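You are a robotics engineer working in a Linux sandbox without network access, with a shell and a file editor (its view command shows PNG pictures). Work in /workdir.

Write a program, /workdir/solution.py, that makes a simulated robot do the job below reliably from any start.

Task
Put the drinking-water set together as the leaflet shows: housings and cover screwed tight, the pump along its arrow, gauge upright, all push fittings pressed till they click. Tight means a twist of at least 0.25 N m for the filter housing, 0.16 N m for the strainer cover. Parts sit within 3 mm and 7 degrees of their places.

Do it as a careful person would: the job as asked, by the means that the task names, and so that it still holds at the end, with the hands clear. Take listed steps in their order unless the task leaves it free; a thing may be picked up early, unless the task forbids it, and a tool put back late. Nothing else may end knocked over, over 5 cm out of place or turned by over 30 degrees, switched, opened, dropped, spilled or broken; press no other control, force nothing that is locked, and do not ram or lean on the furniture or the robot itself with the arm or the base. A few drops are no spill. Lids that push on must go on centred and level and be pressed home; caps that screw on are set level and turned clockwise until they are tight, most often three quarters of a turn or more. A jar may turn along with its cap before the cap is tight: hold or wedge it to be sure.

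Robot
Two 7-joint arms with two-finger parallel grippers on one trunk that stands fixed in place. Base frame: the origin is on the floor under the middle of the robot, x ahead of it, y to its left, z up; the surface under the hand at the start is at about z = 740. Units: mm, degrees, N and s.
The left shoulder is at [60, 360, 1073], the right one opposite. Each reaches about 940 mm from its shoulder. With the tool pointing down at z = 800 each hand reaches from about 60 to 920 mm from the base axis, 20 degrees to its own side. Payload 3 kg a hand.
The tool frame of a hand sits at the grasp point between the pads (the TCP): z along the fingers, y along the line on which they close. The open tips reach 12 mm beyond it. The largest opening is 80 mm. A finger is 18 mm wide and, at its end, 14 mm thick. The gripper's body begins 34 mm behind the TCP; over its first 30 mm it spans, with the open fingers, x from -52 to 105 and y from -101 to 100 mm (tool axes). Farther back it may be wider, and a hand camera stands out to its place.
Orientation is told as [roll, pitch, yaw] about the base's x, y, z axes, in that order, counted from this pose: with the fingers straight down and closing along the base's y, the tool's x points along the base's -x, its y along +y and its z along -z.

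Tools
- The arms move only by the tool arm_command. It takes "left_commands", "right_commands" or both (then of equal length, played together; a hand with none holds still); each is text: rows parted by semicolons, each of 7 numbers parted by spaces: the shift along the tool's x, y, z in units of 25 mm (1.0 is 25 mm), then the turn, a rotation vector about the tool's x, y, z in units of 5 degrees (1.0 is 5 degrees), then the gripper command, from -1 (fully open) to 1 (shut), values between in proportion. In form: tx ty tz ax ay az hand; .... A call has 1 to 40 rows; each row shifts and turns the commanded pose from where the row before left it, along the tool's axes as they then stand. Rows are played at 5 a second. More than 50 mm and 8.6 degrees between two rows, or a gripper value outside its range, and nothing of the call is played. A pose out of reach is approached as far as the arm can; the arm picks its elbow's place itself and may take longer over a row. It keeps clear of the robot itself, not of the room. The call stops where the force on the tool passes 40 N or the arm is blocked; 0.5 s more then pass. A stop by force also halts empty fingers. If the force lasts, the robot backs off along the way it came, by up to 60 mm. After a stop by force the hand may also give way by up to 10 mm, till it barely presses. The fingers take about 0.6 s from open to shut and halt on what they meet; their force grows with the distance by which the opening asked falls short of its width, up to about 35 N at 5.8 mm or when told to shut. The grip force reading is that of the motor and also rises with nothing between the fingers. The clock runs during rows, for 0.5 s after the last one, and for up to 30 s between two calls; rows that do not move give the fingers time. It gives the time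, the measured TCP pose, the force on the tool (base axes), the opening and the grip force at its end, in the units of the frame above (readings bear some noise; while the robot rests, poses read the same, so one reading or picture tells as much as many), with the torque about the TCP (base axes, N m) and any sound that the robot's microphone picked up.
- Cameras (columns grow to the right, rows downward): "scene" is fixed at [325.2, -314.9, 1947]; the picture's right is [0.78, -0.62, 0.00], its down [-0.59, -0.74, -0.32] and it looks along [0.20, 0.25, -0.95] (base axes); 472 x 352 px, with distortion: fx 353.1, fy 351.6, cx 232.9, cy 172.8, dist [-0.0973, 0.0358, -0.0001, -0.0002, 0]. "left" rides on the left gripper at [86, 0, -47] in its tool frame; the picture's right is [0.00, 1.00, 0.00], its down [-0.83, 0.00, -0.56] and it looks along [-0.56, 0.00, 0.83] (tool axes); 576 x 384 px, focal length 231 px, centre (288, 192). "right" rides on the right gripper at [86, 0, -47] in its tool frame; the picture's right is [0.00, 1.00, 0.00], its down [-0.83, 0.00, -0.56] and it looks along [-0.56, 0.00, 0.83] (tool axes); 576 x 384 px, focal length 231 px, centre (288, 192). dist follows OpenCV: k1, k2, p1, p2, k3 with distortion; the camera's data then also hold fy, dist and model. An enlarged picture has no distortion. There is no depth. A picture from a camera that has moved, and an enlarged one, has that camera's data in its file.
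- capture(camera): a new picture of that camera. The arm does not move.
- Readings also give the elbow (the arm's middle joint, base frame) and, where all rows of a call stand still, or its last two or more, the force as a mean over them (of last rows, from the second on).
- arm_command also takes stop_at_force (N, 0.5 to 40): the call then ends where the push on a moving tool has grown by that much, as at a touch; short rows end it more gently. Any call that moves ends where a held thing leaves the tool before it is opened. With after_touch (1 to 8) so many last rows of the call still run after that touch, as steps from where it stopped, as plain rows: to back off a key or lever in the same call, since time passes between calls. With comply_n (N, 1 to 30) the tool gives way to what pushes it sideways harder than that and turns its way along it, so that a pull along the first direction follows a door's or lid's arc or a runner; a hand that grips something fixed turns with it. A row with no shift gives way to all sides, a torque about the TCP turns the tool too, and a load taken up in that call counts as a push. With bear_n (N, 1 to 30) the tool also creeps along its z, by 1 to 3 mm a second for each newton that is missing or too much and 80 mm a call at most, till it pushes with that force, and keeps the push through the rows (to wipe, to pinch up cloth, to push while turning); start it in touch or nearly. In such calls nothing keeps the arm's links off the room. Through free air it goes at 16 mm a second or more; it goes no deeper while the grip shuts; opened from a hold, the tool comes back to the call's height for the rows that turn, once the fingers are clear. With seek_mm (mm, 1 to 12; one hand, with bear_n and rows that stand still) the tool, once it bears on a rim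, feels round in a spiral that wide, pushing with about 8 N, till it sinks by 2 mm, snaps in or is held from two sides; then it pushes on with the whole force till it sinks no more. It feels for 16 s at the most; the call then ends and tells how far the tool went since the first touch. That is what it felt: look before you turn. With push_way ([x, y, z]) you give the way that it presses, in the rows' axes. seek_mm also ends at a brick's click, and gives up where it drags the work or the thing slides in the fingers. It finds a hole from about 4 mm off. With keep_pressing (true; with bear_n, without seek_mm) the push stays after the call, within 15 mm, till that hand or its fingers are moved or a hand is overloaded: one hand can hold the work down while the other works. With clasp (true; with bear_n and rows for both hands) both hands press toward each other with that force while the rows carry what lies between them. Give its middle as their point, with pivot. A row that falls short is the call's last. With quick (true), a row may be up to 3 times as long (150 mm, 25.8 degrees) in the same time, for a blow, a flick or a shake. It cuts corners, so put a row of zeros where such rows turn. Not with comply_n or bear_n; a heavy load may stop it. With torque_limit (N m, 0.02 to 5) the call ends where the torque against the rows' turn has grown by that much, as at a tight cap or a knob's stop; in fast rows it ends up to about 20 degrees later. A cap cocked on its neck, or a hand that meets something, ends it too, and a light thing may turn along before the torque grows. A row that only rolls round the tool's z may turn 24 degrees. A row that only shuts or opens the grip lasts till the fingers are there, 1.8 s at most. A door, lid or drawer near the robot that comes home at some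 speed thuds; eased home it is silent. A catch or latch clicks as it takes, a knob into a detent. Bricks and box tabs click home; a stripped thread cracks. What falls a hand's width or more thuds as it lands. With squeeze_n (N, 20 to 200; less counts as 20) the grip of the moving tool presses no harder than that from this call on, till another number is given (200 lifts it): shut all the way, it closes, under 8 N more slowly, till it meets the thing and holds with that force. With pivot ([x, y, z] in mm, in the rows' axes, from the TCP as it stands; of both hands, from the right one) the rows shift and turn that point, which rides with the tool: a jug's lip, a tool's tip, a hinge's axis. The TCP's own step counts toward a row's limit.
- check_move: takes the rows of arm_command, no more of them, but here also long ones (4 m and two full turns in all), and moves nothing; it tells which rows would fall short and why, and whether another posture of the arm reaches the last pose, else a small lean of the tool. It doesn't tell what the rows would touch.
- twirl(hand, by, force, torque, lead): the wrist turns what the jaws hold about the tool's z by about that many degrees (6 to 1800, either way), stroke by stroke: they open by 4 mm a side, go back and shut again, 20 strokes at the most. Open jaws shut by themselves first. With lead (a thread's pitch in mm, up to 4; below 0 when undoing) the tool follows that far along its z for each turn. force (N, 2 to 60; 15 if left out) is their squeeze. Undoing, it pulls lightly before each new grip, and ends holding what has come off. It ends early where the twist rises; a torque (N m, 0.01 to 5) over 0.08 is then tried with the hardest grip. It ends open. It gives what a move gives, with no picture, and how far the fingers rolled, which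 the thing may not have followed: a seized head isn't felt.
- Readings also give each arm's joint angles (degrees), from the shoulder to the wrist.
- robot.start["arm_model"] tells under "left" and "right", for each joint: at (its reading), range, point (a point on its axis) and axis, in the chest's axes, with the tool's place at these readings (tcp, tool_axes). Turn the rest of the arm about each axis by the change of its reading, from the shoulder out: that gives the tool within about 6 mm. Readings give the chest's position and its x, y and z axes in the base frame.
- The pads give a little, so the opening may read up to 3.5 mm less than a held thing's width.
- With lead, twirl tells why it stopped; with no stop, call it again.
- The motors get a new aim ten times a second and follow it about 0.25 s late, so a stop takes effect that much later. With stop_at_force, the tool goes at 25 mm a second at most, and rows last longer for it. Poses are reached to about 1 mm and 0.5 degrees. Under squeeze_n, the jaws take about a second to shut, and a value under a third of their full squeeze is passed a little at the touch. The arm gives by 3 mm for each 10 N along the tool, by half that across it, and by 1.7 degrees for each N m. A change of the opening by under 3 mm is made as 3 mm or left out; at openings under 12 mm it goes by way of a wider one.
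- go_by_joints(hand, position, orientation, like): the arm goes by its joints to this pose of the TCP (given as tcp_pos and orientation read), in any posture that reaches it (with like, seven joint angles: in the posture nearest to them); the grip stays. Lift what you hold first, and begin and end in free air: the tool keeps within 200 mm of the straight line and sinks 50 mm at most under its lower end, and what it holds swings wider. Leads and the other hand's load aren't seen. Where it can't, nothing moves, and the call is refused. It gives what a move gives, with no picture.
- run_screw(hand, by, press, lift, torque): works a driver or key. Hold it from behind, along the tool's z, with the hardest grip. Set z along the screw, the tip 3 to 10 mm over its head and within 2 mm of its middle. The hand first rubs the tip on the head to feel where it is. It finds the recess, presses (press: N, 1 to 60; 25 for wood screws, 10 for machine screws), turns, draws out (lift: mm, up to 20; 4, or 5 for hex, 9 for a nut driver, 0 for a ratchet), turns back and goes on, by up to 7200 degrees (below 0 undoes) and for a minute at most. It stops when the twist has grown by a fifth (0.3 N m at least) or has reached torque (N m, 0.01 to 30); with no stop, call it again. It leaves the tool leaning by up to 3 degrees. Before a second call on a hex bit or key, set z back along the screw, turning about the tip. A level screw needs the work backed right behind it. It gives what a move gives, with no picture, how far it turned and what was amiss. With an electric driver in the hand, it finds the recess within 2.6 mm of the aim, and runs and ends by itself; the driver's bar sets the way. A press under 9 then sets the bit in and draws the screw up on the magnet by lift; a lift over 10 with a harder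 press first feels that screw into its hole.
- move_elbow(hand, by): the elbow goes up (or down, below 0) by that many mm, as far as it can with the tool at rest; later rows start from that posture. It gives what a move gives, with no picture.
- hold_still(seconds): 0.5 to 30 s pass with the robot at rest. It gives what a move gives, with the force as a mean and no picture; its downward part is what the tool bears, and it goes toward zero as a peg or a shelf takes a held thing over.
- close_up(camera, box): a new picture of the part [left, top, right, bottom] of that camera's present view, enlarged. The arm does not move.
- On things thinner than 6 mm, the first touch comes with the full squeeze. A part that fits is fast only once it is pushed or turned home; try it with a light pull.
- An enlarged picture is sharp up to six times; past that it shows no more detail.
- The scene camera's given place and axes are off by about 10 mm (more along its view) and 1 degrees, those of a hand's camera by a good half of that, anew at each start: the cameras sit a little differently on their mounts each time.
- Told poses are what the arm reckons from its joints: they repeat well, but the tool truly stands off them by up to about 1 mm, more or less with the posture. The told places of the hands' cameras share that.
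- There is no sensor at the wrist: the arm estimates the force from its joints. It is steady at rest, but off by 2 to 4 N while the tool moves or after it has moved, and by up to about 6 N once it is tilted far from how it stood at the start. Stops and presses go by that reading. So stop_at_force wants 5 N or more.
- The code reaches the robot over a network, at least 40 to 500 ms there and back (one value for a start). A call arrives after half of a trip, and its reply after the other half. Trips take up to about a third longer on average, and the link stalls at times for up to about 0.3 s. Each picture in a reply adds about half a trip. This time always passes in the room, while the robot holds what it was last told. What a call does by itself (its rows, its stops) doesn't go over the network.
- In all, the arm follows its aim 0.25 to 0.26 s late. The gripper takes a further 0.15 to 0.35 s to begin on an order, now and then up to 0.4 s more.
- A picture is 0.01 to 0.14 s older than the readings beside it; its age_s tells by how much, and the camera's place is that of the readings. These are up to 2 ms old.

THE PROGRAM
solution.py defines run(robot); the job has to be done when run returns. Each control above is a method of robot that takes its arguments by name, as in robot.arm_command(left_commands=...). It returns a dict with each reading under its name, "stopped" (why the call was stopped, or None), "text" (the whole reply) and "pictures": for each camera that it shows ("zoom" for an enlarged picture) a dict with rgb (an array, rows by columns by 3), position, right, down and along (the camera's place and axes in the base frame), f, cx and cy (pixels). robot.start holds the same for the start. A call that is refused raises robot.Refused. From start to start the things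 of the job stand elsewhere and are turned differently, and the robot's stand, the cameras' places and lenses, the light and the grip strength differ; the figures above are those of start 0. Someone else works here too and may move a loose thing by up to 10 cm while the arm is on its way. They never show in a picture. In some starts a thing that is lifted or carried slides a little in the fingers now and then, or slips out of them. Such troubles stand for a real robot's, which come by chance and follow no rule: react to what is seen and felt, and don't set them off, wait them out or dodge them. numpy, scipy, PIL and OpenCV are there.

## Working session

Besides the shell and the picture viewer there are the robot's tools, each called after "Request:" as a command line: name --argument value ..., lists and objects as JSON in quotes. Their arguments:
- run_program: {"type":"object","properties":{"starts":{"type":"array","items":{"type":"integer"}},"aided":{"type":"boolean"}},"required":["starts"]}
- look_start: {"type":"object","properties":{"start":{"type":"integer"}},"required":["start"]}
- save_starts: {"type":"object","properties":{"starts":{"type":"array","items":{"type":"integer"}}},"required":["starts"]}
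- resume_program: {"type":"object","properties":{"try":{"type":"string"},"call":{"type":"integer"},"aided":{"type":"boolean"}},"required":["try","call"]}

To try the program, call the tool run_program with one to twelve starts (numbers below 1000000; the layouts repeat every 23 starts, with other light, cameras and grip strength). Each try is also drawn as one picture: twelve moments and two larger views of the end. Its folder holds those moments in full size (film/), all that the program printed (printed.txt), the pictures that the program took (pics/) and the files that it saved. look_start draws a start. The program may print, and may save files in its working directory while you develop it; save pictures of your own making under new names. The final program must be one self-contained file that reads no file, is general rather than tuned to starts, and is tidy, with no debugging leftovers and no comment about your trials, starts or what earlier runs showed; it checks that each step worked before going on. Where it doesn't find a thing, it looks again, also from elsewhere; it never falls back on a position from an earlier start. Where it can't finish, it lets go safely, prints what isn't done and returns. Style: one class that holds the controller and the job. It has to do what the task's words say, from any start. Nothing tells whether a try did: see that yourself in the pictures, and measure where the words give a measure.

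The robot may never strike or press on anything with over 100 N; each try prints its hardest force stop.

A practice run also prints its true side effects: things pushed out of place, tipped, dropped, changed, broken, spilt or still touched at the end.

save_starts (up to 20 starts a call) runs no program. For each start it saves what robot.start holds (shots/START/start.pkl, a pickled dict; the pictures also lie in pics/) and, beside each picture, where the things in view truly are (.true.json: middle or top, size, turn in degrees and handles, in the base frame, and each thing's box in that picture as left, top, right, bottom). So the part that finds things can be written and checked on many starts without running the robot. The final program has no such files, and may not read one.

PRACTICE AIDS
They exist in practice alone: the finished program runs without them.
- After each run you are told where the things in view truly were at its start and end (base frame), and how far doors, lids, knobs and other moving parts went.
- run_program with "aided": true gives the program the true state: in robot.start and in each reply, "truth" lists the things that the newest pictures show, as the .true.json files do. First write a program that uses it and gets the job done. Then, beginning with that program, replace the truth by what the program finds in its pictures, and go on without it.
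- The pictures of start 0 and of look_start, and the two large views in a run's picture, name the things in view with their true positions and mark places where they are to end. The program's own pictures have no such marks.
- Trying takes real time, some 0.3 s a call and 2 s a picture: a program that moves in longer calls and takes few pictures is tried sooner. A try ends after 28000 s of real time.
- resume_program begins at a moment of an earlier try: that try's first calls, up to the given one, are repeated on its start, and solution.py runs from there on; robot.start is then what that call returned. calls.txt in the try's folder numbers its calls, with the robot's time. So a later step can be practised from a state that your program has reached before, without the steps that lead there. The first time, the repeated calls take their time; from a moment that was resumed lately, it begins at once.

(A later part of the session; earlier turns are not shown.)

```bash
cd /workdir && grep -v "fit pic" /tmp/tp_086_start207/trace.txt | tail -32 | cut -c1-220; grep "filter housing \[\|leaflet \[" /tmp/tp_086_start207/trace.txt
```

```text
  > bring t=644 c=330 filter housing right 25h>25h mode 46 cost 10.4 last False from [ 866.  -332.1  769.4] ax[ 96. -26.  -0.] yaw162 to [565.5 183.8 767.5] ax[-87.  50.   0.] yaw146
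      > seek t=654 c=335 filter housing
looking for the filter housing
        > look_round t=654 c=335 [ 866.  -332.1  740. ]
        match filter housing 0.87 0.29 True [ 961.2 -364.9  768. ] ax[ 93. -37.   0.] yaw-23
        > look_round t=665 c=341 [ 961.2 -364.9  768. ]
        match filter housing 0.85 0.32 True [ 961.  -363.6  769.8] ax[ 92. -38.  -0.] yaw157
      < seek False [ 961.  -363.6  769.8] ax[ 92. -38.  -0.] yaw157
    < take False [ 961.  -363.6  769.8] ax[ 92. -38.  -0.] yaw157 w 79.9
  < bring False
  > pluck t=673 c=345 filter housing right 48h w 54 open 67 at [ -6.9  -0.8 -11.4] y [ 0. -1.  0.]
      . arm_command {'squeeze_n': 200} c=357 t=719.5 tcp [ 949.3 -359.3  775.6] F [ 1.5 -1.4  2.8] w 0.0 heard None rolled None STOP None
    < take False [ 960.4 -363.5  769.3] ax[ 93. -38.  -0.] yaw158 w 0.0
  < pluck [ 960.4 -363.5  769.3] ax[ 93. -38.  -0.] yaw158
  > pluck t=721 c=358 filter housing right 42hr w 50 open 69 at [-17.5  -4.9  -6.5] y [ 0.2 -1.   0.1]
      > seek t=752 c=362 filter housing
looking for the filter housing
        > look_round t=752 c=362 [ 960.4 -363.5  740. ]
        match filter housing 0.79 0.35 True [1073.3 -392.7  770.2] ax[-78.  62.  -1.] yaw-39
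        > look_round t=762 c=368 [1073.3 -392.7  770.2]
        match filter housing 0.88 0.33 True [1079.1 -390.8  768.5] ax[-79.  61.  -1.] yaw-38
      < seek False [1079.1 -390.8  768.5] ax[-79.  61.  -1.] yaw-38
    < take False [1079.1 -390.8  768.5] ax[-79.  61.  -1.] yaw-38 w 79.8
  < pluck [1079.1 -390.8  768.5] ax[-79.  61.  -1.] yaw-38
  > seek t=767 c=372 filter housing
looking for the filter housing
    > look_round t=767 c=372 [1079.1 -390.8  740. ]
    match filter housing 0.87 0.39 True [1079.  -391.   768.6] ax[-79.  61.  -1.] yaw-37
  < seek False [1079.  -391.   768.6] ax[-79.  61.  -1.] yaw-37
stopped: there is no way to fetch the filter housing
not done: filter housing, strainer mesh, strainer cover, pump, link pipe, link pipe, blue hose tail, green hose tail, gauge
cpu 186 calls 378
    leaflet [884.4 -12.2 740.2] ax[50.  3. 87.] yaw3
    filter housing [ 968.7 -362.5  767.6] ax[-97.  26.  -0.] yaw-8
    filter housing [511.6 177.4 767.5] ax[-83. -56.   0.] yaw-142
    filter housing [ 817.1 -261.   768.8] ax[ -9. 100.  -1.] yaw-85
```

```bash
cd /workdir; wc -l src/*.py; cat src/70_job.py
```

```text
    16 src/00_head.py
   194 src/10_geom.py
   234 src/20_models.py
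   137 src/30_fit.py
   364 src/40_find.py
   117 src/50_arm.py
   368 src/60_room.py
   814 src/70_job.py
  2244 total
# ---------------------------------------------------------------- the controller and the job

SEARCH_ORDER = [BOARD, RING, RING, RING, RACK, PUMP, *CARTRIDGES[1:], LINK, LINK, *TAILS, GAUGE, CARTRIDGES[0], MESH,
                HOUSING, HOUSING, HOUSING, COVER]
FIXTURES, BEARERS = [BASE.name, LEAFLET.name, BOARD.name], [BASE.name, BOARD.name, RACK.name]


class Assembler:
    """Works with one hand at a time while the other one is parked."""

    def __init__(self, robot):
        self.robot, self.now = robot, robot.start
        self.hand, self.held, self.clicks = None, None, 0
        self.openings = dict.fromkeys(HANDS, 80.0)
        self.mounts, self.plates = dict.fromkeys(HANDS, np.eye(4)), {}
        self.things, self.floor, self.bench = [], TABLE + 115, None

    # ------------------------------------------------------------ moving

    def call(self, control, **arguments):
        """Works a control and counts the clicks heard; tells why it was stopped, if it was."""
        self.now = getattr(self.robot, control)(**arguments)
        self.clicks += "snap" in str(self.now.get("heard"))
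        return self.now["stopped"]

    def read(self, name):
        return np.array(self.now[f"{self.hand}_{name}"])

    def tool(self):
        axes = Rotation.from_euler("xyz", self.read("orientation"), degrees=True).as_matrix()
        return pose(self.read("tcp_pos"), axes @ DOWN)

    def play(self, rows, **options):
        """Plays rows of shifts and turns with the grip as it is; tells why they were stopped, if they were."""
        rows = [[*row, 1 - self.openings[self.hand] / 40] for row in rows]
        for first in range(0, len(rows), 40):
            if self.call("arm_command", **{self.hand + "_commands": rows_text(rows[first:first + 40])}, **options):
                break
        return self.now["stopped"]

    def line(self, tool, stride=30.0, **options):
        return self.play(rows_through([self.tool(), tool], stride), **options)

    def travel(self, tool, stride, **options):
        """A straight move through free air."""
        if self.line(tool, stride, **options):
            raise RuntimeError(f"the arm was stopped: {self.now['stopped']}")

    def settle(self, tool):
        for _ in range(3):
            if is_near(tool, self.tool(), 0.5, 0.35) or self.line(tool):
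                break

    def bear_down(self, force, rows, **options):
        """Pushes straight down for so many rows."""
        return self.play(np.zeros((rows, 6)), bear_n=force, push_way=(-self.tool()[2, :3]).tolist(), **options)

    def jaws(self, opening, **options):
        if opening != self.openings[self.hand]:
            self.openings[self.hand] = opening
            self.play(np.zeros((2, 6)), **options)

    def use(self, hand):
        if self.hand not in (None, hand):
            self.go(PARKS[self.hand])
        self.hand = hand

    def others(self, thing=None):
        return [other for other in self.things if other is not thing and not other.lost]

    def ease_out(self, height):
        """Lifts the hand slowly out of a place in which it may be caught; a push that dies away is no stop."""
        tool = shifted(self.tool(), height * Z)
        if self.line(tool, 4, stop_at_force=20):
            if norm(self.read("force")) > 12:
                raise RuntimeError("the hand is caught")
            self.travel(tool, 4, stop_at_force=20)

    def fly(self, tool, opening):
        """Takes the tool up, over everything and down to a pose, if it can; up there the jaws go to the opening."""
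        load = carry(inverse(self.held.grip), self.held.thing.sort.shape.hull) if self.held else np.zeros((0, 3))
        maps = height_maps(self.others(self.held and self.held.thing), max(self.floor, TABLE + 62))
        openings = [self.read("grip_width")] + [opening] * (opening is not None)
        path = plan_route(maps, self.hand, self.read("joint angles"), tool, openings, load)
        arrived = path is not None and self.follow(path, opening)
        if arrived and not is_near(tool, self.tool(), 2, 1):
            self.travel(tool, 14)
        return arrived

    def get_to(self, tool, opening=None):
        """Goes to a pose, by a detour if need be; tells whether there was a way."""
        return self.fly(tool, opening) or (self.fly(WAYPOINTS[self.hand], opening) and self.fly(tool, opening))

    def go(self, tool, opening=None):
        if not self.get_to(tool, opening):
            raise RuntimeError("there is no way for the arm")

    def follow(self, path, opening):
        """Goes up to the start of a way and along it in nearly straight pieces; tells whether it got there."""
        tools, start = arm_at(self.hand, path).tool, 0
        rise = tools[0, 2, 3] - self.tool()[2, 3]
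        if rise > 4:
            self.travel(shifted(self.tool(), rise * Z), 30)
        if opening is not None:
            self.jaws(opening)
        for end in straight_pieces(tools[:, :3, 3]):
            angles = Rotation.from_matrix(tools[end, :3, :3] @ DOWN).as_euler("xyz", degrees=True)
            try:
                if self.call("go_by_joints", hand=self.hand, position=tools[end, :3, 3].tolist(),
                             orientation=angles.tolist(), like=path[end].tolist()):
                    raise RuntimeError(f"the arm was stopped: {self.now['stopped']}")
            except self.robot.Refused:
                self.play(rows_through([self.tool(), *tools[end:start:-3][::-1]], 30))
            if not is_near(tools[end], self.tool(), 12, 6):
                return False
            start = end
        return True

    def go_to_best(self, tools, opening, others, extras=0.0, above=0.0):
        """Goes, with the hand that it suits best, over the easiest of the tool poses; gives its number."""
        maps = height_maps(others, self.floor)
        costs = tool_costs(maps, tools, opening, opening) + extras + self.change_costs()[:, None]
        for _ in range(4 if np.isfinite(costs.min()) else 0):
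            side, number = np.unravel_index(costs.argmin(), costs.shape)
            self.use(HANDS[side])
            if self.get_to(shifted(tools[number], above * Z), None if self.held else opening):
                return number
            costs[side] += 2 + misgivings(tools, [tools[number]])
        raise RuntimeError("there is no room for the hand")

    def can_reach(self, tools, opening, others):
        """Which of the tool poses this hand can come down to."""
        return np.isfinite(tool_costs(height_maps(others, self.floor), tools, opening, opening)[HANDS.index(self.hand)])

    def change_costs(self):
        return np.array([0.0 if hand == self.hand else 0.8 for hand in HANDS])

    def own_hand(self):
        """Costs that rule out the other hand."""
        return np.array([[0.0 if hand == self.hand else np.inf] for hand in HANDS])

    # ------------------------------------------------------------ looking

    def view_of(self, picture):
        view = make_view(picture, self.mounts[self.hand])
        view.blockers = [(finger_solids(self.read("grip_width"), 1.5), self.tool())]
        return view

    def look(self):
        return self.view_of(self.robot.capture(camera=self.hand)["pictures"][self.hand])

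    def zoom(self, point, reach, thing=None):
        """An enlarged view round a point, in which all other things count as hiding what lies behind them."""
        camera = self.tool() @ CAMERA @ self.mounts[self.hand]
        half = np.clip(FOCAL * reach / norm(point - camera[:3, 3]), 32, PICTURE[1] / 2) * PICTURE / PICTURE[1]
        centre = np.clip(pixels(Record(camera=camera, f=FOCAL, centre=PICTURE / 2), point), half, PICTURE - half)
        box = [int(value) for value in np.r_[centre - half, centre + half]]
        view = self.view_of(self.robot.close_up(camera=self.hand, box=box)["pictures"]["zoom"])
        view.blockers += blockers_of(other for other in self.others(thing) if norm(other.frame[:3, 3] - point) < 300)
        return view

    def measure(self, thing, spread, strictness=1.0):
        """Takes a close look at a resting thing and corrects its pose; tells whether it was there."""
        sort = thing.sort
        view = self.zoom(middle_of(thing), 1.25 * sort.shape.reach + 10, thing)
        fits = fit_twins([view], sort, thing.frame, spread)
        lead = thing.lead + fits[0].score - fits[-1].score
        fit = fits[0] if lead >= 0 else fits[-1]
        if sort is GAUGE:
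            fit = fit_part([view], sort, face_label(view, fit.frame), spread)
        seen = fit.score > sort.plain * strictness
        if seen:
            thing.frame, thing.lead = self.surfaced(sort, fit.frame), min(abs(lead), 0.1)
        return seen

    def seat_error(self, view, step, thing):
        """The motion from where a step's place is taken to be to where this hand sees it, behind a thing."""
        blockers = [blocker for blocker in view.blockers if blocker[0] is not BASE.solids] + blockers_of([thing])
        plate = self.plates[self.hand]
        fit = fit_pose([altered(view, blockers=blockers)], PLATE, plate, (1.2, 1.2, 0.6, 0.05, 0.05, 0.1),
                       pivot=carry(plate, (*step.at, 20)), spans=(4, 2, 1.5), contrast=7.0, guesses=100)
        return (fit.frame if fit.score > 0.3 else plate) @ inverse(self.plates["right"])

    def overview(self, hand, middle):
        """Views of one side of the table, and of the plate from round about."""
        side, y, views = SIDES[hand], middle[1], []
        sights = [((500, y - 20 * side, TABLE), 10, 8, 390), ((500, y - 380 * side, TABLE), 0, 5, 420),
                  ((800, y - 380 * side, TABLE), 0, 32, 470), ((820, y - 80 * side, TABLE), 12, 30, 440),
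                  (middle, -20, 48, 260), (middle, 70, 40, 270), (middle, 130, 20, 290)]
        self.use(hand)
        for point, bearing, slant, distance in sights:
            wanted = np.array([bearing * side, slant, distance])
            easiest = (wanted[0] + wrap(heading(point - SHOULDERS[hand]) - wanted[0]), 52, distance + 150)
            tools = np.array([looking(point, *way) for way in np.linspace(wanted, easiest, 7)])
            possible = self.can_reach(tools, 80, self.others())
            if possible.any() and self.get_to(tools[possible.argmax()], 80.0):
                views.append(self.look())
        return views

    def look_round(self, point, count=2):
        """Views of a point from different sides."""
        ways = np.array(list(product(range(0, 360, 30), (10, 25, 40, 52), (260, 360, 500))), float)
        tools, views = np.array([looking(point, *way) for way in ways]), []
        target = Record(camera=pose(np.append(point[:2], TABLE + 12)), blockers=blockers_of(self.others()))
        extras = ways[:, 1] / 30 + ways[:, 2] / 100 + 4 * blocked(target, (tools @ CAMERA)[:, :3, 3])
        for _ in range(count):
            number = self.go_to_best(tools, 80.0, self.others(), extras)
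            extras = extras + 3 * ramp(np.abs(wrap(ways[:, 0] - ways[number, 0])), 90, 0)
            views.append(self.look())
        return views

    def prepare(self, views, thing=None, askew=False):
        """Sorts the pixels of views by colour, leaving out the known things but for those that a thing may lie on."""
        bearers = BEARERS if askew else [RACK.name] if thing and thing.sort is RING else []
        fixtures = [other for other in self.others(thing) if other.sort.name in FIXTURES]
        for view in views:
            view.blockers[1:] = blockers_of(fixtures)
            paint(view, self.bench)
        for other in self.others(thing):
            if other.sort.name not in bearers:
                set_aside(views, other.sort.solids, other.frame)
        return views

    def locate_plate(self):
        """The plate's rough pose."""
        for point in ((560, -60, TABLE), (640, -200, TABLE), (640, 100, TABLE)):
            self.go(looking(point, 10, 10, 400))
            view = self.look()
            found = fit_plate(view, find_plate(view))
            if found:
                return pose(np.append(found.frame[:2, 3], PLATE_TOP), turn(heading(found.frame[:3, 0]) * Z))
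        raise RuntimeError("the base plate wasn't found")

    def gauge_camera(self, hand, plate):
        """Measures the plate and how this hand's camera sits on its mount; gives its views of the table."""
        views = self.overview(hand, plate[:3, 3])
        gauged = calibrate(views, plate)
        if gauged is None:
            raise RuntimeError("the base plate can't be measured")
        self.mounts[hand], self.plates[hand] = gauged.mount, gauged.plate
        return [altered(view, camera=view.told @ gauged.mount) for view in views[:4]]

    def survey(self):
        """Finds the plate, gauges both cameras on it and finds everything else."""
        for hand in HANDS:
            self.use(hand)
        plate = self.locate_plate()
        views = self.gauge_camera("right", plate) + self.gauge_camera("left", plate)
        self.bench = plate[:2, 3] + np.array([(-410, -675), (420, 675)])
        self.note(BASE, self.plates["right"])
        self.note(LEAFLET, find_leaflet(self.prepare(views), plate).frame)
        self.prepare(views)
        for sort in SEARCH_ORDER:
            hit = match(views, sort, sort.rests[:1 + sort.shape.clear], sort.level, self.bench)
            if hit and not hit.sure:
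                views += self.prepare(self.look_round(hit.frame[:3, 3]))
            if not (hit and hit.sure):
                hit = match(views, sort, sort.rests, sort.level, self.bench)
            self.note(sort, hit.frame if hit and hit.sure else None)
            if hit and hit.sure:
                set_aside(views, sort.solids, hit.frame)
        for thing in self.others():
            if thing.loose:
                thing.frame = self.surfaced(thing.sort, thing.frame)
        self.floor = TABLE

    def note(self, sort, frame):
        """Begins the record of a thing.

        faint: it shows badly from close by; askew: it leans on something; lead: how much better it has fitted than
        its reverse; stuck: how often in a row it has stayed behind; failed: tool poses from which it couldn't be
        taken; doubts: extra costs of its modes.
        """
        self.things.append(Record(sort=sort, frame=frame, lost=frame is None, loose=bool(sort.holds),
                                  faint=False, askew=False, lead=0.0, stuck=0, failed=[], doubts=Counter()))

    def best_match(self, views, thing, askew):
        """What speaks most for a thing that rests on the table or, with askew, leans somewhere near its last place."""
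        sort, rests, levels, area = thing.sort, thing.sort.rests, {thing.sort.level, TABLE}, self.bench
        if askew:
            leans = [tilt * axis for tilt in (-45, -30, -15, 15, 30, 45) for axis in (Y, X)[:1 + (sort.spins < ROUND)]]
< truncated lines 292-539 >
...wn")
            self.held.grip, thing.lead = thing.sort.twin @ self.held.grip, 0.2
            self.replan_held(leg, lay=True)
        elif misses == 3:
            thing.doubts[leg.mode] += 6
            self.replan_held(leg, lay=True)

    def lower(self, tool, hover, feel=False):
        """Sets the held thing straight down, with feel feeling round for the way in; gives how far it fell short."""
        self.settle(shifted(tool, hover * Z))
        if hover > 40 and not self.line(shifted(tool, 14 * Z), 4, stop_at_force=8):
            self.settle(shifted(tool, 14 * Z))
        for attempt in range(2):
            if attempt and feel:
                self.bear_down(8, rows=2, seek_mm=4)
            self.line(shifted(self.tool(), (tool[2, 3] - 3 - self.tool()[2, 3]) * Z), 2, stop_at_force=7)
            if self.tool()[2, 3] < tool[2, 3] + 3:
                break
        return self.tool()[2, 3] - tool[2, 3]

    def slip_on(self, tool, hover, feel):
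        """Lets a ring grow nearly round just over its head and guides it on; gives how far it fell short."""
        short = self.lower(shifted(tool, 11 * Z), hover - 11, feel)
        if short < 3:
            self.jaws(RING_EASED)
            self.line(shifted(tool, -3 * Z), 2, stop_at_force=7)
        return short

    def let_go(self, opening):
        """Opens the jaws and leaves. Beside a cup they first sink a little, which strips it off a clinging pad."""
        thing, tool, self.held = self.held.thing, self.tool(), None
        self.jaws(opening)
        if thing.sort.shape.clear:
            room = headroom(height_maps(self.others())[:1], hand_points(tool[None], opening)).item()
            self.line(shifted(tool, -np.clip(room - 2, 2, 8) * Z), 3, stop_at_force=9)
        self.line(backed_off(tool), 12)
        self.line(shifted(self.tool(), 25 * Z))

    def set_down(self, shunned=()):
        """Puts the held thing on the table as it is, away from the shunned places."""
        thing, axes = self.held.thing, (self.tool() @ inverse(self.held.grip))[:3, :3]
        opening = min(80.0, float(self.held.width) + (38 if thing.sort is RING else 16))
        tools = lay_poses(height_maps(self.others(thing)), altered(thing.sort, rests=[axes], spins=1)) @ self.held.grip
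        tools = shifted(tools, max(0, TABLE + 2 - hand_points(tools[:1], opening)[..., 2].min()) * Z)
        extras = self.own_hand() + sum(9 * ramp(norm(tools[:, :2, 3] - place), 200, 100) for place in shunned)
        self.lower(tools[self.go_to_best(tools, opening, self.others(thing), extras, above=45)], 45)
        thing.frame = self.tool() @ inverse(self.held.grip)
        self.let_go(opening)

    # ------------------------------------------------------------ making fast

    def tuck(self, thing, step):
        """Strokes a ring that hangs on its head down, a fingertip on its high side; tells whether it lies flat."""
        seat, yaws = thing.frame, np.arange(0, 360, 15)
        tools, tried = self.goal_of(step, step.seat) @ pose(17.5 * Z, about(2, yaws) @ DOWN), np.zeros(len(yaws))
        for attempt in range(12):
            view = self.zoom(seat[:3, 3], 50, thing)
            flat, hanging = fit_part([view], RING, seat, (1.5, 1.5, 1.5, 1, 1, 0.1)), fit_hanging(view, seat)
            if flat.score > max(0.38, hanging.score) and is_near(seat, flat.frame, 3, 4):
                return True
            if hanging.score < 0.38 and attempt > 2:
                break
            high = unit(-hanging.frame[:3, 2] * (1, 1, 0))
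            extras = tried + 6 * np.abs(tools[:, :3, 0] @ high)
            number = self.go_to_best(tools, 47.0, self.others(thing), extras, above=35)
            tried[number] += 2
            inward = np.clip(26.5 - ((carry(hanging.frame, RING.shape.hull) - seat[:3, 3]) @ high).max(), 1, 12)
            tool = pose(seat[:3, 3] + 17.5 * Z - inward * high, tools[number, :3, :3])
            self.settle(shifted(tool, 22 * Z))
            if self.line(shifted(tool, -2 * Z), 2, stop_at_force=9) and self.tool()[2, 3] > tool[2, 3] + 4:
                strokes = np.repeat([0, 0.7, 0, -0.7], [2, round((inward + 1.8) / 0.7), 3, 4])
                self.play(np.outer(strokes / 25, [*(high @ tool[:3, :3]), 0, 0, 0]), bear_n=16)
            self.line(shifted(self.tool(), 4 * Z))
            self.jaws(54.0)
            self.line(shifted(tool, 50 * Z), 10)
        return False

    def screw(self, thing, step):
        """Turns a cup down till it is tight, coming anew if the hand is thrown off; tells whether it is tight."""
        hold, yaws, turned = thing.sort.holds[0], np.arange(0, 360, 10), 0.0
        tools, opening = self.goal_of(step) @ pose(axes=about(2, yaws)) @ hold.frame, hold.width + 18.0
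        lowest = shifted(tools, (step.seat - step.release) * Z)
        free = headroom(height_maps(self.others(thing), filled=thing)[:1], hand_points(lowest, opening))[0] > 0
        arcs = np.array([np.abs(wrap(yaws[~free] - yaw)).min(initial=110) - 10 for yaw in yaws])
        seventh = np.array([posture(hand, lowest).joints[:, 6] for hand in HANDS])
        arcs = np.minimum(arcs, np.minimum(seventh - LIMITS[0, 6], LIMITS[1, 6] - seventh) - 35)
        extras = np.where(arcs >= 20, -arcs / 15, np.inf)
        for _ in range(5):
            number = self.go_to_best(lowest, opening, self.others(thing), extras, above=55)
            extras[:, number] += 1
            arc = arcs[HANDS.index(self.hand), number]
            view = self.zoom(carry(self.plates[self.hand], (*step.at, 20)), 110, thing)
            top = self.seat_error(view, step, thing) @ tools[number] @ pose(axes=turn(-arc * Z))
            turned, tight = self.wind(thing, step, top, 2 * arc, turned)
            self.ease_out(55)
            if tight and turned > 0.8 * step.turns:
                return True
        return False

    def wind(self, thing, step, top, stroke, turned):
        """Comes down round a cup and turns it stroke by stroke; gives its whole turn and whether it is tight."""
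        def start():
            return shifted(top, -THREAD_PITCH * min(turned, step.turns) / 360 * Z)

        opening = self.openings[self.hand]
        self.line(shifted(start(), 40 * Z))
        self.line(start(), 5, stop_at_force=9)
        while turned < 2 * step.turns and is_near(start(), self.tool(), 4, 3):
            self.settle(start())
            self.call("twirl", hand=self.hand, by=float(stroke), force=15, torque=step.torque, lead=THREAD_PITCH)
            rolled, tight = self.now.get("fingers rolled", 0), "torque asked" in str(self.now["stopped"])
            turned, self.openings[self.hand] = turned + rolled, float(self.read("grip_width"))
            caught = norm((self.tool() - top)[:2, 3]) > 3.5 and not self.rock_loose(thing, top, opening - 6)
            if self.openings[self.hand] < opening - 5 and not caught:
                self.jaws(opening)
            if caught or tight or rolled < 3:
                return turned, tight
            self.play(np.tile([0, 0, 0, 0, 0, -rolled / 50], (10, 1)))
            self.line(start())
        return turned, False

    def rock_loose(self, thing, top, opening):
        """Rocks the hand, toward where it has more room, till a clinging pad comes off a cup; tells whether it did."""
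        self.jaws(opening)
        tilted = self.tool() @ pose(axes=about(1, np.array([-12, 12])))
        side = (-1, 1)[headroom(height_maps(self.others(thing))[:1], hand_points(tilted, opening)).argmax()]
        for angle in (9, 14, 20):
            if self.play(np.outer([side] * angle + [-side] * angle, [0, 0, 0, 0, 0.2, 0])):
                break
            if norm((self.tool() - top)[:2, 3]) < 2.5:
                return True
        return False

    def press(self, thing, step):
        """Presses a fitting home with the shut fingertips; tells whether it clicked."""
        leans = [np.eye(3)] + [turn(tilt * axis) for tilt in (6, 12, 20) for axis in (X, -X, Y, -Y)]
        axes = np.array([turn(yaw * Z) @ DOWN @ lean for yaw in range(0, 360, 15) for lean in leans])
        tilts, steady = angle_between(axes[:, :, 2], -Z), True
        for point in thing.sort.presses * 2:
            if self.clicks or not steady:
                break
            top = carry(self.goal_of(step, step.seat), point)
            tools = pose(top - 12.3 * axes[:, :, 2], axes)
            clear = headroom(height_maps([thing])[:1], hand_points(shifted(tools, 9 * Z), 0))[0] > 0
            tool = tools[self.go_to_best(tools, 0.0, self.others(thing), np.where(clear, tilts / 6, np.inf), above=20)]
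            steady = self.push_home(self.seat_error(self.zoom(top - 25 * Z, 70, thing), step, thing) @ tool)
            if not steady:
                self.jaws(24.0)
            self.ease_out(25)
        return self.clicks > 0

    def push_home(self, tool):
        """Pushes ever harder till there is a click; tells whether the fingertips met the part and stayed on it."""
        self.settle(shifted(tool, 15 * Z))
        steady = self.line(shifted(tool, -8 * Z), 2, stop_at_force=6)
        for force in (16, 24, 30):
            if steady and not self.clicks:
                steady = not self.bear_down(force, rows=8) and self.read("grip_width") < 0.5
        return steady

    # ------------------------------------------------------------ the job

    def carry_out(self, move):
        """Makes a move; tells whether the thing is now at its place, or has fallen there as far as can be seen."""
        thing, start = move.thing, middle_of(move.thing)
        try:
            return move.act(move)
        except RuntimeError as mishap:
            print(mishap)
        self.recover(move)
        thing.stuck = thing.stuck + 1 if norm(middle_of(thing) - start) < 20 else 0
        if thing.stuck > 1:
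            thing.failed.append(move.tool)
        if move.last and self.is_over(thing, move.step, 20 if thing.lost else 5):
            thing.frame = move.target
            return True
        return False

    def recover(self, move):
        """Frees the hand after a mishap and looks for the thing; after a bump, also for the loose things near by."""
        place, bumped = self.tool()[:2, 3], "force" in str(self.now["stopped"])
        self.play(np.zeros((3, 6)))
        if self.held and self.check_hold():
            move.thing.doubts[move.mode] += 4
            self.set_down([place] * bumped)
        self.held = None
        self.seek(move.thing)
        for other in self.others(move.thing):
            if bumped and other.loose and norm(middle_of(other)[:2] - place) < 200:
                self.seek(other)

    def clear_the_back(self):
        """Brings forward the parts that the growing set would shut in."""
        fixed, loose = ([thing for thing in self.others() if thing.loose == wanted] for wanted in (False, True))
        for thing in sorted(loose, key=lambda thing: -thing.sort.shape.reach):
            step = last_step(thing.sort)
            later = fixed + self.built_before(step)
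            for _ in range(7):
                if thing.lost or pick_cost(later, thing) < min(pick_cost(fixed, thing), 20) + 1.5:
                    break
                move = self.next_move([thing], step, lay=True)
                if move is None:
                    break
                self.carry_out(move)

    def fetch(self, step):
        """Makes the next move toward a step; gives the part if it is then at its place.

        A ring that has fallen round a head stays there.
        """
        things = [thing for thing in self.things if thing.sort.name == step.sort.name and thing.loose]
        if step.sort is RING:
            for thing in things:
                if self.is_over(thing, step, 5):
                    thing.frame = self.goal_of(step)
                    return thing
            heads = [other for other in STEPS if other.sort is RING]
            things = [thing for thing in things if not any(self.is_over(thing, head, 5) for head in heads)]
        for sought in [None] + things:
            if sought:
                self.seek(sought)
            move = self.next_move([thing for thing in things if not thing.lost], step)
            if move:
                return move.thing if self.carry_out(move) else None
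        raise RuntimeError(f"there is no way to fetch the {step.sort.name}")

    def fasten(self, thing, step):
        """Makes a part fast that was let go at its place; tells whether it is, or gives None to have it taken again."""
        thing.sort = step.sort
        seat = thing.frame = shifted(thing.frame, (step.landing - step.release) * Z)
        if step.finish in (None, "press"):
            seen = self.measure(thing, (1.5, 1.5, 1.5, 1, 1, 2))
            if not is_near(seat, thing.frame, 4, 5) or (not seen and self.has_strayed(thing, step)):
                return None
        if step.finish is None:
            return not thing.lost
        if getattr(self, step.finish)(thing, step):
            return True
        return None if not thing.lost and self.has_strayed(thing, step) else False

    def has_strayed(self, thing, step):
        """Looks for a part and tells whether it is found away from its place."""
        self.seek(thing)
        return not (thing.lost or self.is_over(thing, step, 5))

    def mount(self, step):
        """Does one step of the leaflet; tells whether it is sure to be done."""
        for _ in range(14):
            self.clicks = 0
            thing = self.fetch(step)
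            done = thing and self.fasten(thing, step)
            if done is not None:
                thing.frame, thing.loose, thing.lost = self.goal_of(step, step.seat), False, False
                return done
        raise RuntimeError(f"the {step.sort.name} can't be brought to its place")

    def withdraw(self):
        """Sets down what the hand still holds and takes the hand away."""
        try:
            self.ease_out(25)
            if self.held:
                self.set_down()
            self.go(PARKS[self.hand])
        except (RuntimeError, self.robot.Refused) as trouble:
            print(f"the hand stays where it is: {trouble}")

    def run(self):
        """Does the leaflet's steps in their order and tells what isn't done."""
        undone = list(STEPS)
        try:
            self.survey()
            self.clear_the_back()
            for step in STEPS:
                if self.mount(step):
                    undone = [other for other in undone if other is not step]
                    print(f"{step.sort.name}: in place")
                else:
                    print(f"{step.sort.name}: put on, but not seen or felt to be home")
        except (RuntimeError, self.robot.Refused) as trouble:
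            print(f"stopped: {trouble}")
        self.withdraw()
        print("not done: " + ", ".join(step.sort.name for step in undone) if undone else "the set is together")


def run(robot):
    Assembler(robot).run()
```

```bash
cd /workdir; cat src/50_arm.py
```

```text
# ---------------------------------------------------------------- the arms

HANDS, SIDES = ["left", "right"], {"left": -1, "right": 1}
SHOULDERS = {"left": np.array([60.0, 360.0, 1073.0]), "right": np.array([60.0, -360.0, 1073.0])}
PARKS = {hand: pose((380, -520 * side, 1080), DOWN) for hand, side in SIDES.items()}
WAYPOINTS = {hand: pose((480, -250 * side, 1080), DOWN) for hand, side in SIDES.items()}
UPPER_ARM, FOREARM = np.array([82.5, 0, 316]), np.array([-82.5, 0, 384])
WRIST_OFFSET, HAND_LENGTH, STRETCH = 88.0, 207.0, 717.5
LIMITS = np.array([[-164, -99, -164, 33, -164, -33, -209], [164, 99, 164, 174, 164, 179, 119]], float)
EASY_JOINTS, EASY_RANGE = np.array([0, 15, 0, 105, 0, 65, -45]), np.array([110, 90, 60, 100, 100, 90, 190])


def shoulder_distance(spots):
    """How far spots of the table are from under the nearer shoulder."""
    return np.min([norm(spots - shoulder[:2]) for shoulder in SHOULDERS.values()], 0)


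def about(axis, angles):
    """Rotation matrices about y (axis 1) or z (axis 2)."""
    radians = np.radians(angles)
    result = np.zeros(np.shape(angles) + (3, 3))
    a, b = (axis + 1) % 3, (axis + 2) % 3
    result[..., axis, axis] = 1
    result[..., a, a] = result[..., b, b] = np.cos(radians)
    result[..., b, a], result[..., a, b] = np.sin(radians), -np.sin(radians)
    return result


def arm_at(hand, joints):
    """The elbow, the wrist and the tool's pose at given joint readings."""
    q = np.moveaxis(joints * np.where(np.arange(7) % 2, 1, SIDES[hand]), -1, 0)
    upper = about(2, q[0]) @ about(1, q[1]) @ about(2, q[2])
    lower = upper @ about(1, q[3])
    last = lower @ about(2, q[4]) @ about(1, q[5])
    elbow = SHOULDERS[hand] + upper @ UPPER_ARM
    wrist = elbow + lower @ FOREARM
    return Record(elbow=elbow, wrist=wrist,
                  tool=pose(wrist + last @ (-WRIST_OFFSET, 0, HAND_LENGTH), last @ about(2, q[6])))


def reach_left(tools):
    """For each hand and tool pose, how much farther the arm could stretch."""
    shoulders = np.array([carry(inverse(tools), shoulder) for shoulder in SHOULDERS.values()])
    return STRETCH - np.hypot(norm(shoulders[..., :2]) - WRIST_OFFSET, shoulders[..., 2] + HAND_LENGTH)


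def posture(hand, tools, like=None):
    """For each tool pose the easiest joint readings, or those most like others, and their strain (inf: no reach)."""
    tools = np.reshape(tools, (-1, 1, 4, 4))
    seventh = np.arange(LIMITS[0, 6] + 8, LIMITS[1, 6] - 5, 5.0)
    last = tools[..., :3, :3] @ about(2, -SIDES[hand] * seventh)
    back = SHOULDERS[hand] - tools[..., :3, 3] + last @ (-WRIST_OFFSET, 0, HAND_LENGTH)
    x, y, z = np.moveaxis((back[..., None] * last).sum(-2), -1, 0)
    cosine = (norm(back) ** 2 - norm(UPPER_ARM) ** 2 - norm(FOREARM) ** 2) / (2 * norm(UPPER_ARM) * norm(FOREARM))
    fourth = np.degrees(np.arccos(np.clip(cosine, -1, 1))) + angle_between(UPPER_ARM, FOREARM)
    u, _, w = np.moveaxis(-FOREARM - about(1, -fourth) @ UPPER_ARM, -1, 0)
    swing = np.degrees(np.arcsin(np.clip(-y / u, -1, 1)))
    options = []
    for fifth in (swing, wrap(180 - swing)):
        sixth = wrap(np.degrees(np.arctan2(u * np.cos(np.radians(fifth)), w) - np.arctan2(x, z)) - 70) + 70
        upper = last @ about(1, -sixth) @ about(2, -fifth) @ about(1, -fourth)
        first, third = heading(upper[..., 2]), heading(upper[..., 2, :] * (-1, 1, 1))
        flip = np.abs(first) + np.abs(third) > 180
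        second = np.degrees(np.arccos(np.clip(upper[..., 2, 2], -1, 1))) * (1 - 2 * flip)
        first, third = (SIDES[hand] * wrap(angle + 180 * flip) for angle in (first, third))
        joints = np.stack([first, second, third, fourth, SIDES[hand] * fifth, sixth, seventh + 0 * x], -1)
        room = np.minimum(joints - LIMITS[0], LIMITS[1] - joints)
        elbow_rise = upper[..., 2, :] @ UPPER_ARM + 0.45 * back[..., 2]
        strain = (((joints - EASY_JOINTS) / EASY_RANGE) ** 2 + 3 * ramp(room, 25, 0) ** 2).sum(-1)
        strain += 3 * ramp(elbow_rise, 150, 0) ** 2
        possible = (np.abs(y) < np.abs(u)) & (room.min(-1) > 2) & (elbow_rise > 0)
        options.append((joints, np.where(possible, strain, np.inf)))
    joints, strain = (np.concatenate(part, 1) for part in zip(*options))
    choice = strain if like is None else 0.2 * strain + (((joints - np.reshape(like, (-1, 1, 7))) / 40) ** 2).sum(-1)
    best = np.arange(len(tools)), choice.argmin(1)
    return Record(joints=joints[best], strain=strain[best])


def rows_through(poses, stride, swing=8.0):
    """The shifts and turns of command rows that lead straight from each pose to the next."""
    rows = []
    for start, end in zip(poses, poses[1:]):
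        shift, twist = end[:3, 3] - start[:3, 3], turn_of(start[:3, :3].T @ end[:3, :3])
        count = int(max(1, np.ceil(norm(shift) / stride), np.ceil(norm(twist) / swing)))
        for i in range(count):
            axes = start[:3, :3] @ turn(twist * i / count)
            rows.append([*(axes.T @ shift / count / 25), *(twist / count / 5)])
    return rows


def rows_text(rows):
    return "; ".join(" ".join(f"{value:.4f}" for value in row) for row in rows)


def straight_pieces(places):
    """The ends of the fewest like pieces of a way, none of which bulges or sags much."""
    for count in (1, 2, 3, 4, 6):
        ends = np.linspace(0, len(places) - 1, count + 1).astype(int)
        pieces = [places[a:b + 1] for a, b in zip(ends, ends[1:])]
        bulge = max(norm(piece - np.linspace(piece[0], piece[-1], len(piece))).max() for piece in pieces)
        sag = max(piece[[0, -1], 2].min() - piece[:, 2].min() for piece in pieces)
        if bulge < 160 and sag < 35:
            break
    return ends[1:]


CAMERA_TILT, FOCAL, PICTURE = 34.2, 231.0, np.array([576, 384])
CAMERA = pose((86, 0, -47), turn(-CAMERA_TILT * Y) @ turn(90 * Z))


def looking(point, bearing, slant, distance, above=10.0):
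    """The tool pose whose camera sees a point from a bearing and a slant, so many degrees above its middle."""
    axes = turn(bearing * Z) @ turn((CAMERA_TILT - above - slant) * Y) @ DOWN
    eye = np.asarray(point, float) + turn(bearing * Z) @ turn(-slant * Y) @ (distance * Z)
    return pose(eye - axes @ CAMERA[:3, 3], axes)
```

```bash
cd /workdir; sed -n 288,542p src/70_job.py
```

```text
        """Looks for a thing that isn't where it was: near by, all over the table, then on and against other things."""
        print(f"looking for the {thing.sort.name}")
        hands = sorted(HANDS, key=lambda hand: thing.frame is None or norm(thing.frame[:3, 3] - SHOULDERS[hand]))
        thing.lost, self.floor, views, seen = True, TABLE + 115, [], []
        try:
            for stage in hands if thing.frame is None else ["near", *hands, "askew"]:
                askew = stage == "askew"
                if stage in hands:
                    views += self.prepare(self.overview(stage, self.plates[stage][:3, 3]), thing)
                else:
                    seen = [np.append(thing.frame[:2, 3], TABLE)]
                    views = self.prepare(self.look_round(seen[0], 2 + askew), thing, askew)
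                hit = self.best_match(views, thing, askew)
                if hit and all(norm(hit.frame[:3, 3] - point) > 100 for point in seen):
                    seen.append(hit.frame[:3, 3])
                    views += self.prepare(self.look_round(seen[-1]), thing, askew)
                    hit = self.best_match(views, thing, askew)
                if hit and hit.sure:
                    self.note_found(thing, hit, views)
                    break
        finally:
            self.floor = TABLE

    def note_found(self, thing, hit, views):
        """Notes a thing's new pose; where it is close to others, it is checked for leaning on them."""
        thing.frame = hit.frame
        if not hit.askew and headroom(height_maps(self.others(), floor=0)[2:3], body_points(thing)) < 0:
            leaning = self.best_match(self.prepare(views, thing, True), thing, True)
            if leaning and leaning.sure and merit(leaning) > merit(hit) + 0.2:
                hit = leaning
        thing.frame, thing.askew, thing.lost, thing.lead = self.surfaced(thing.sort, hit.frame), hit.askew, False, 0.0
        if thing.sort is GAUGE and thing.frame[2, 2] < 0.95:
            thing.sort = FALLEN_GAUGE

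    def surfaced(self, sort, frame):
        """A measured pose, raised if it lies a little under the top of what bears it."""
        depth = -min(distance_to(other.sort.solids[:1], carry(inverse(other.frame) @ frame, sort.shape.hull)).min()
                     for other in self.others() if other.sort.name in BEARERS)
        return on_table(sort, shifted(frame, np.clip(depth, 0, 3) * Z))

    # ------------------------------------------------------------ deciding

    def goal_of(self, step, height=None):
        """The pose of a step's part at a height over the plate; without one, where it is let go."""
        return self.plates["right"] @ pose((*step.at, step.release if height is None else height))

    def is_over(self, thing, step, distance):
        """Whether a thing was last seen about upright at or over a step's place."""
        if thing.frame is None:
            return False
        return thing.frame[2, 2] > 0.85 and norm((thing.frame - self.goal_of(step))[:2, 3]) < distance

    def built_before(self, step):
        """The parts that will stand on the plate by the time of a step."""
        return [Record(sort=earlier.sort, frame=self.goal_of(earlier, earlier.seat)) for earlier in STEPS[:step.number]]

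    def leg_for(self, thing, step, others, lay=False):
        """The next carry of a thing toward a step's place; with lay, one that ends on the table."""
        start = pick_costs(others, thing)
        doubts = [thing.doubts[mode] for mode in range(len(start.costs))]
        starting = start.costs + doubts + np.repeat(self.change_costs(), len(start.holds))
        others = others + self.built_before(step) * lay
        leg = plan_leg(others, thing.sort, start.holds, starting, self.goal_of(step), lay)
        return leg and altered(leg, thing=thing, step=step, tool=start.tools[leg.mode], act=self.bring)

    def move_for(self, thing, step, others, lay=False):
        """A carry for a thing, or else a push after which it can be taken."""
        leg = self.leg_for(thing, step, others, lay)
        if leg or np.isfinite(pick_cost(others, thing)) or hull_of(thing)[:, 2].min() > TABLE + 12:
            return leg
        push = plan_push(others, thing)
        return push and altered(push, thing=thing, last=False, act=self.shove)

    def pluck_for(self, thing, step, others, lay=False):
        """A lift of a thing out of a tight place, whatever is to be done with it next."""
        pluck = plan_pluck(others, thing)
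        return pluck and altered(pluck, thing=thing, mode=None, last=False, act=self.pluck)

    def move_aside(self, plan, thing, step, lay):
        """A carry for a loose neighbour that, alone or with others, keeps a move for a thing from being planned."""
        def is_free_without(gone):
            rest = [other for other in self.others(thing) if not any(other is one for one in gone)]
            return plan(thing, step, rest, lay)

        places = np.array([thing.frame[:3, 3], self.goal_of(step)[:3, 3]])
        loose = [other for other in self.others(thing) if other.loose]
        near = sorted(loose, key=lambda other: norm(other.frame[:3, 3] - places).min())[:4]
        if not is_free_without(near):
            return None
        in_the_way = [other for other in near if is_free_without([other])] or near
        legs = (self.leg_for(other, last_step(other.sort), self.others(other), lay=True) for other in in_the_way)
        return next(filter(None, legs), None)

    def next_move(self, things, step, lay=False):
        """The best next move for any of the like things, for a neighbour in their way, or out of a tight place."""
        for thing in things:
            if thing.stuck > 1 and (pluck := self.pluck_for(thing, step, self.others(thing))):
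                return pluck
        legs = [self.leg_for(thing, step, self.others(thing), lay) for thing in things]
        if any(legs):
            return min(filter(None, legs), key=lambda leg: leg.cost)
        for plan, thing in product((self.leg_for, self.move_for, self.pluck_for), things):
            move = plan(thing, step, self.others(thing), lay) or self.move_aside(plan, thing, step, lay)
            if move:
                return move
        return None

    # ------------------------------------------------------------ handling

    def approach(self, move, opening):
        """Comes over a thing and checks on it; gives the tool's pose for the move, or None if a new plan is needed."""
        thing, expected, middle = move.thing, move.thing.frame, middle_of(move.thing)
        self.use(move.hand)
        self.go(shifted(backed_off(move.tool), 35 * Z), opening)
        spread = (4, 4, 2, 3, 3, 5) if thing.askew else (4, 4, 0.7, 0.3, 0.3, 5)
        if not self.measure(thing, spread, strictness=0.6 if thing.faint else 1.4):
            self.seek(thing)
            thing.faint = norm(middle_of(thing) - middle) < 8
            return None
        tool = thing.frame @ inverse(expected) @ move.tool
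        leeway = (5, 7) if self.can_reach(tool[None], opening, self.others(thing))[0] else (1.2, 1.5)
        return tool if is_near(expected, thing.frame, *leeway) else None

    def shove(self, push):
        """Pushes a thing along the table and looks where it has got to."""
        tool = self.approach(push, push.opening)
        if tool is None:
            return
        tool = pose(np.append(tool[:2, 3], push.tool[2, 3]), push.tool[:3, :3])
        self.line(shifted(tool, 60 * Z))
        self.line(tool, 5, stop_at_force=10)
        if self.tool()[2, 3] < tool[2, 3] + 3:
            way = push.end[:3, 3] - push.tool[:3, 3]
            self.line(shifted(self.tool(), way), 4, stop_at_force=14)
            self.line(shifted(self.tool(), -4 * unit(way)))
            push.thing.frame = push.target
        self.line(shifted(self.tool(), 70 * Z))
        self.seek(push.thing)

    def pluck(self, move):
        """Lifts a thing out of a tight place onto the table and looks how it lies there."""
        move.thing.stuck = 0
        if self.take(move):
            self.set_down()
            self.seek(move.thing)

    def straddle(self, thing, tool):
        """Brings the open fingers down round a thing, beside a flat one till they touch; tells whether it could."""
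        self.line(backed_off(tool))
        self.settle(backed_off(tool))
        for _ in range(2):
            if not self.line(tool, 5, stop_at_force=9):
                self.settle(tool)
                break
        there = is_near(tool, self.tool(), 3, 3)
        if there and hand_points(tool[None], self.openings[self.hand])[..., 2].min() > hull_of(thing)[:, 2].max() - 5:
            self.line(shifted(tool, -5 * Z), 2, stop_at_force=6)
            return self.tool()[2, 3] < tool[2, 3] + 1
        return there

    def take(self, leg):
        """Picks a thing up; tells whether it is held. Jaws that have shut on nothing open only up in free air."""
        thing, hold = leg.thing, leg.hold
        tool = self.approach(leg, hold.opening)
        if tool is None:
            return False
        thing.faint = False
        if self.straddle(thing, tool):
            grip = hold.frame @ pose((inverse(tool) @ self.tool())[:3, 3] * (1, 0, 1))
            self.jaws(hold.shut, squeeze_n=thing.sort.squeeze)
            if abs(self.read("grip_width") - hold.width + 1) < hold.leeway:
                self.held, thing.askew = Record(thing=thing, grip=grip, width=self.read("grip_width")), False
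                self.travel(backed_off(self.tool(), 15), 5)
                return True
            if self.read("grip_width") > 3:
                self.jaws(hold.opening)
        thing.failed.append(tool)
        self.line(backed_off(self.tool()))
        return False

    def is_empty(self):
        return self.read("grip_width") < self.held.width - 6

    def check_hold(self):
        """Corrects how the held thing sits in the fingers; gives the view, or None if the thing is gone."""
        thing, tool, in_hand = self.held.thing, self.tool(), inverse(self.held.grip)
        sort, thing.frame = thing.sort, tool @ in_hand
        if self.is_empty():
            return None
        view = self.zoom(middle_of(thing) - 12.5 * Z, 1.15 * sort.shape.reach + 20.5, thing)
        squash = np.diag([1, self.held.width / (2 * sort.solids[0].half[0]) if sort is RING else 1, 1, 1])
        fit = fit_held(view, sort, tool, in_hand @ squash, thing.lead)
        if sort is RING and fit.score < 0.4:
            return None
        if fit.score > sort.plain:
            thing.frame = fit.frame @ inverse(squash)
            self.held.grip = inverse(thing.frame) @ tool
        return view

    def replan_held(self, leg, lay):
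        """Plans the rest of a carry anew, for the thing as it now sits in the fingers."""
        sort = leg.thing.sort
        holds = [altered(leg.hold, frame=self.held.grip)] + sort.holds
        starting = np.where(np.arange(2 * len(holds)) == len(holds) * HANDS.index(self.hand), 0, np.inf)
        new = plan_leg(self.others(leg.thing), sort, holds, starting, self.goal_of(leg.step), lay)
        if new is None:
            raise RuntimeError(f"the {sort.name} sits badly in the fingers")
        leg.hold, leg.last, leg.target = new.hold, new.last, new.target

    def bring(self, leg):
        """Carries a thing to its place or to a spot on the table; tells whether it is at its place."""
        thing, step, misses = leg.thing, leg.step, 0
        if not self.take(leg):
            return False
        for _ in range(8):
            hover = step.entry + 8 - step.release if leg.last else 20
            self.go(shifted(leg.target @ self.held.grip, hover * Z))
            view = self.check_hold()
            if view is None:
                raise RuntimeError(f"the {thing.sort.name} has slipped out")
            if not is_near(leg.hold.frame, self.held.grip, 5, 5):
                self.replan_held(leg, lay=not leg.last)
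                continue
            target = self.seat_error(view, step, thing) @ leg.target if leg.last else leg.target
            put = self.slip_on if leg.last and thing.sort is RING else self.lower
            short = put(target @ self.held.grip, hover, feel=misses > 0)
            if self.is_empty():
                raise RuntimeError(f"the {thing.sort.name} has slipped out")
            if short < 3 or not leg.last:
                thing.frame = target
                self.let_go(leg.hold.release)
                return leg.last
            self.line(shifted(target @ self.held.grip, hover * Z), 8)
            misses += 1
            self.reconsider(leg, misses, short)
        raise RuntimeError(f"the {thing.sort.name} can't be put down")

    def reconsider(self, leg, misses, short):
        """Sends a held thing back to the table once it has stopped short of its place too often."""
        thing = leg.thing
        if misses == 2 and thing.sort.shape.clear and short > 30:
            print(f"the {thing.sort.name} seems to be upside down")
            self.held.grip, thing.lead = thing.sort.twin @ self.held.grip, 0.2
            self.replan_held(leg, lay=True)
        elif misses == 3:
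            thing.doubts[leg.mode] += 6
            self.replan_held(leg, lay=True)

    def lower(self, tool, hover, feel=False):
        """Sets the held thing straight down, with feel feeling round for the way in; gives how far it fell short."""
        self.settle(shifted(tool, hover * Z))
        if hover > 40 and not self.line(shifted(tool, 14 * Z), 4, stop_at_force=8):
            self.settle(shifted(tool, 14 * Z))
        for attempt in range(2):
            if attempt and feel:
```

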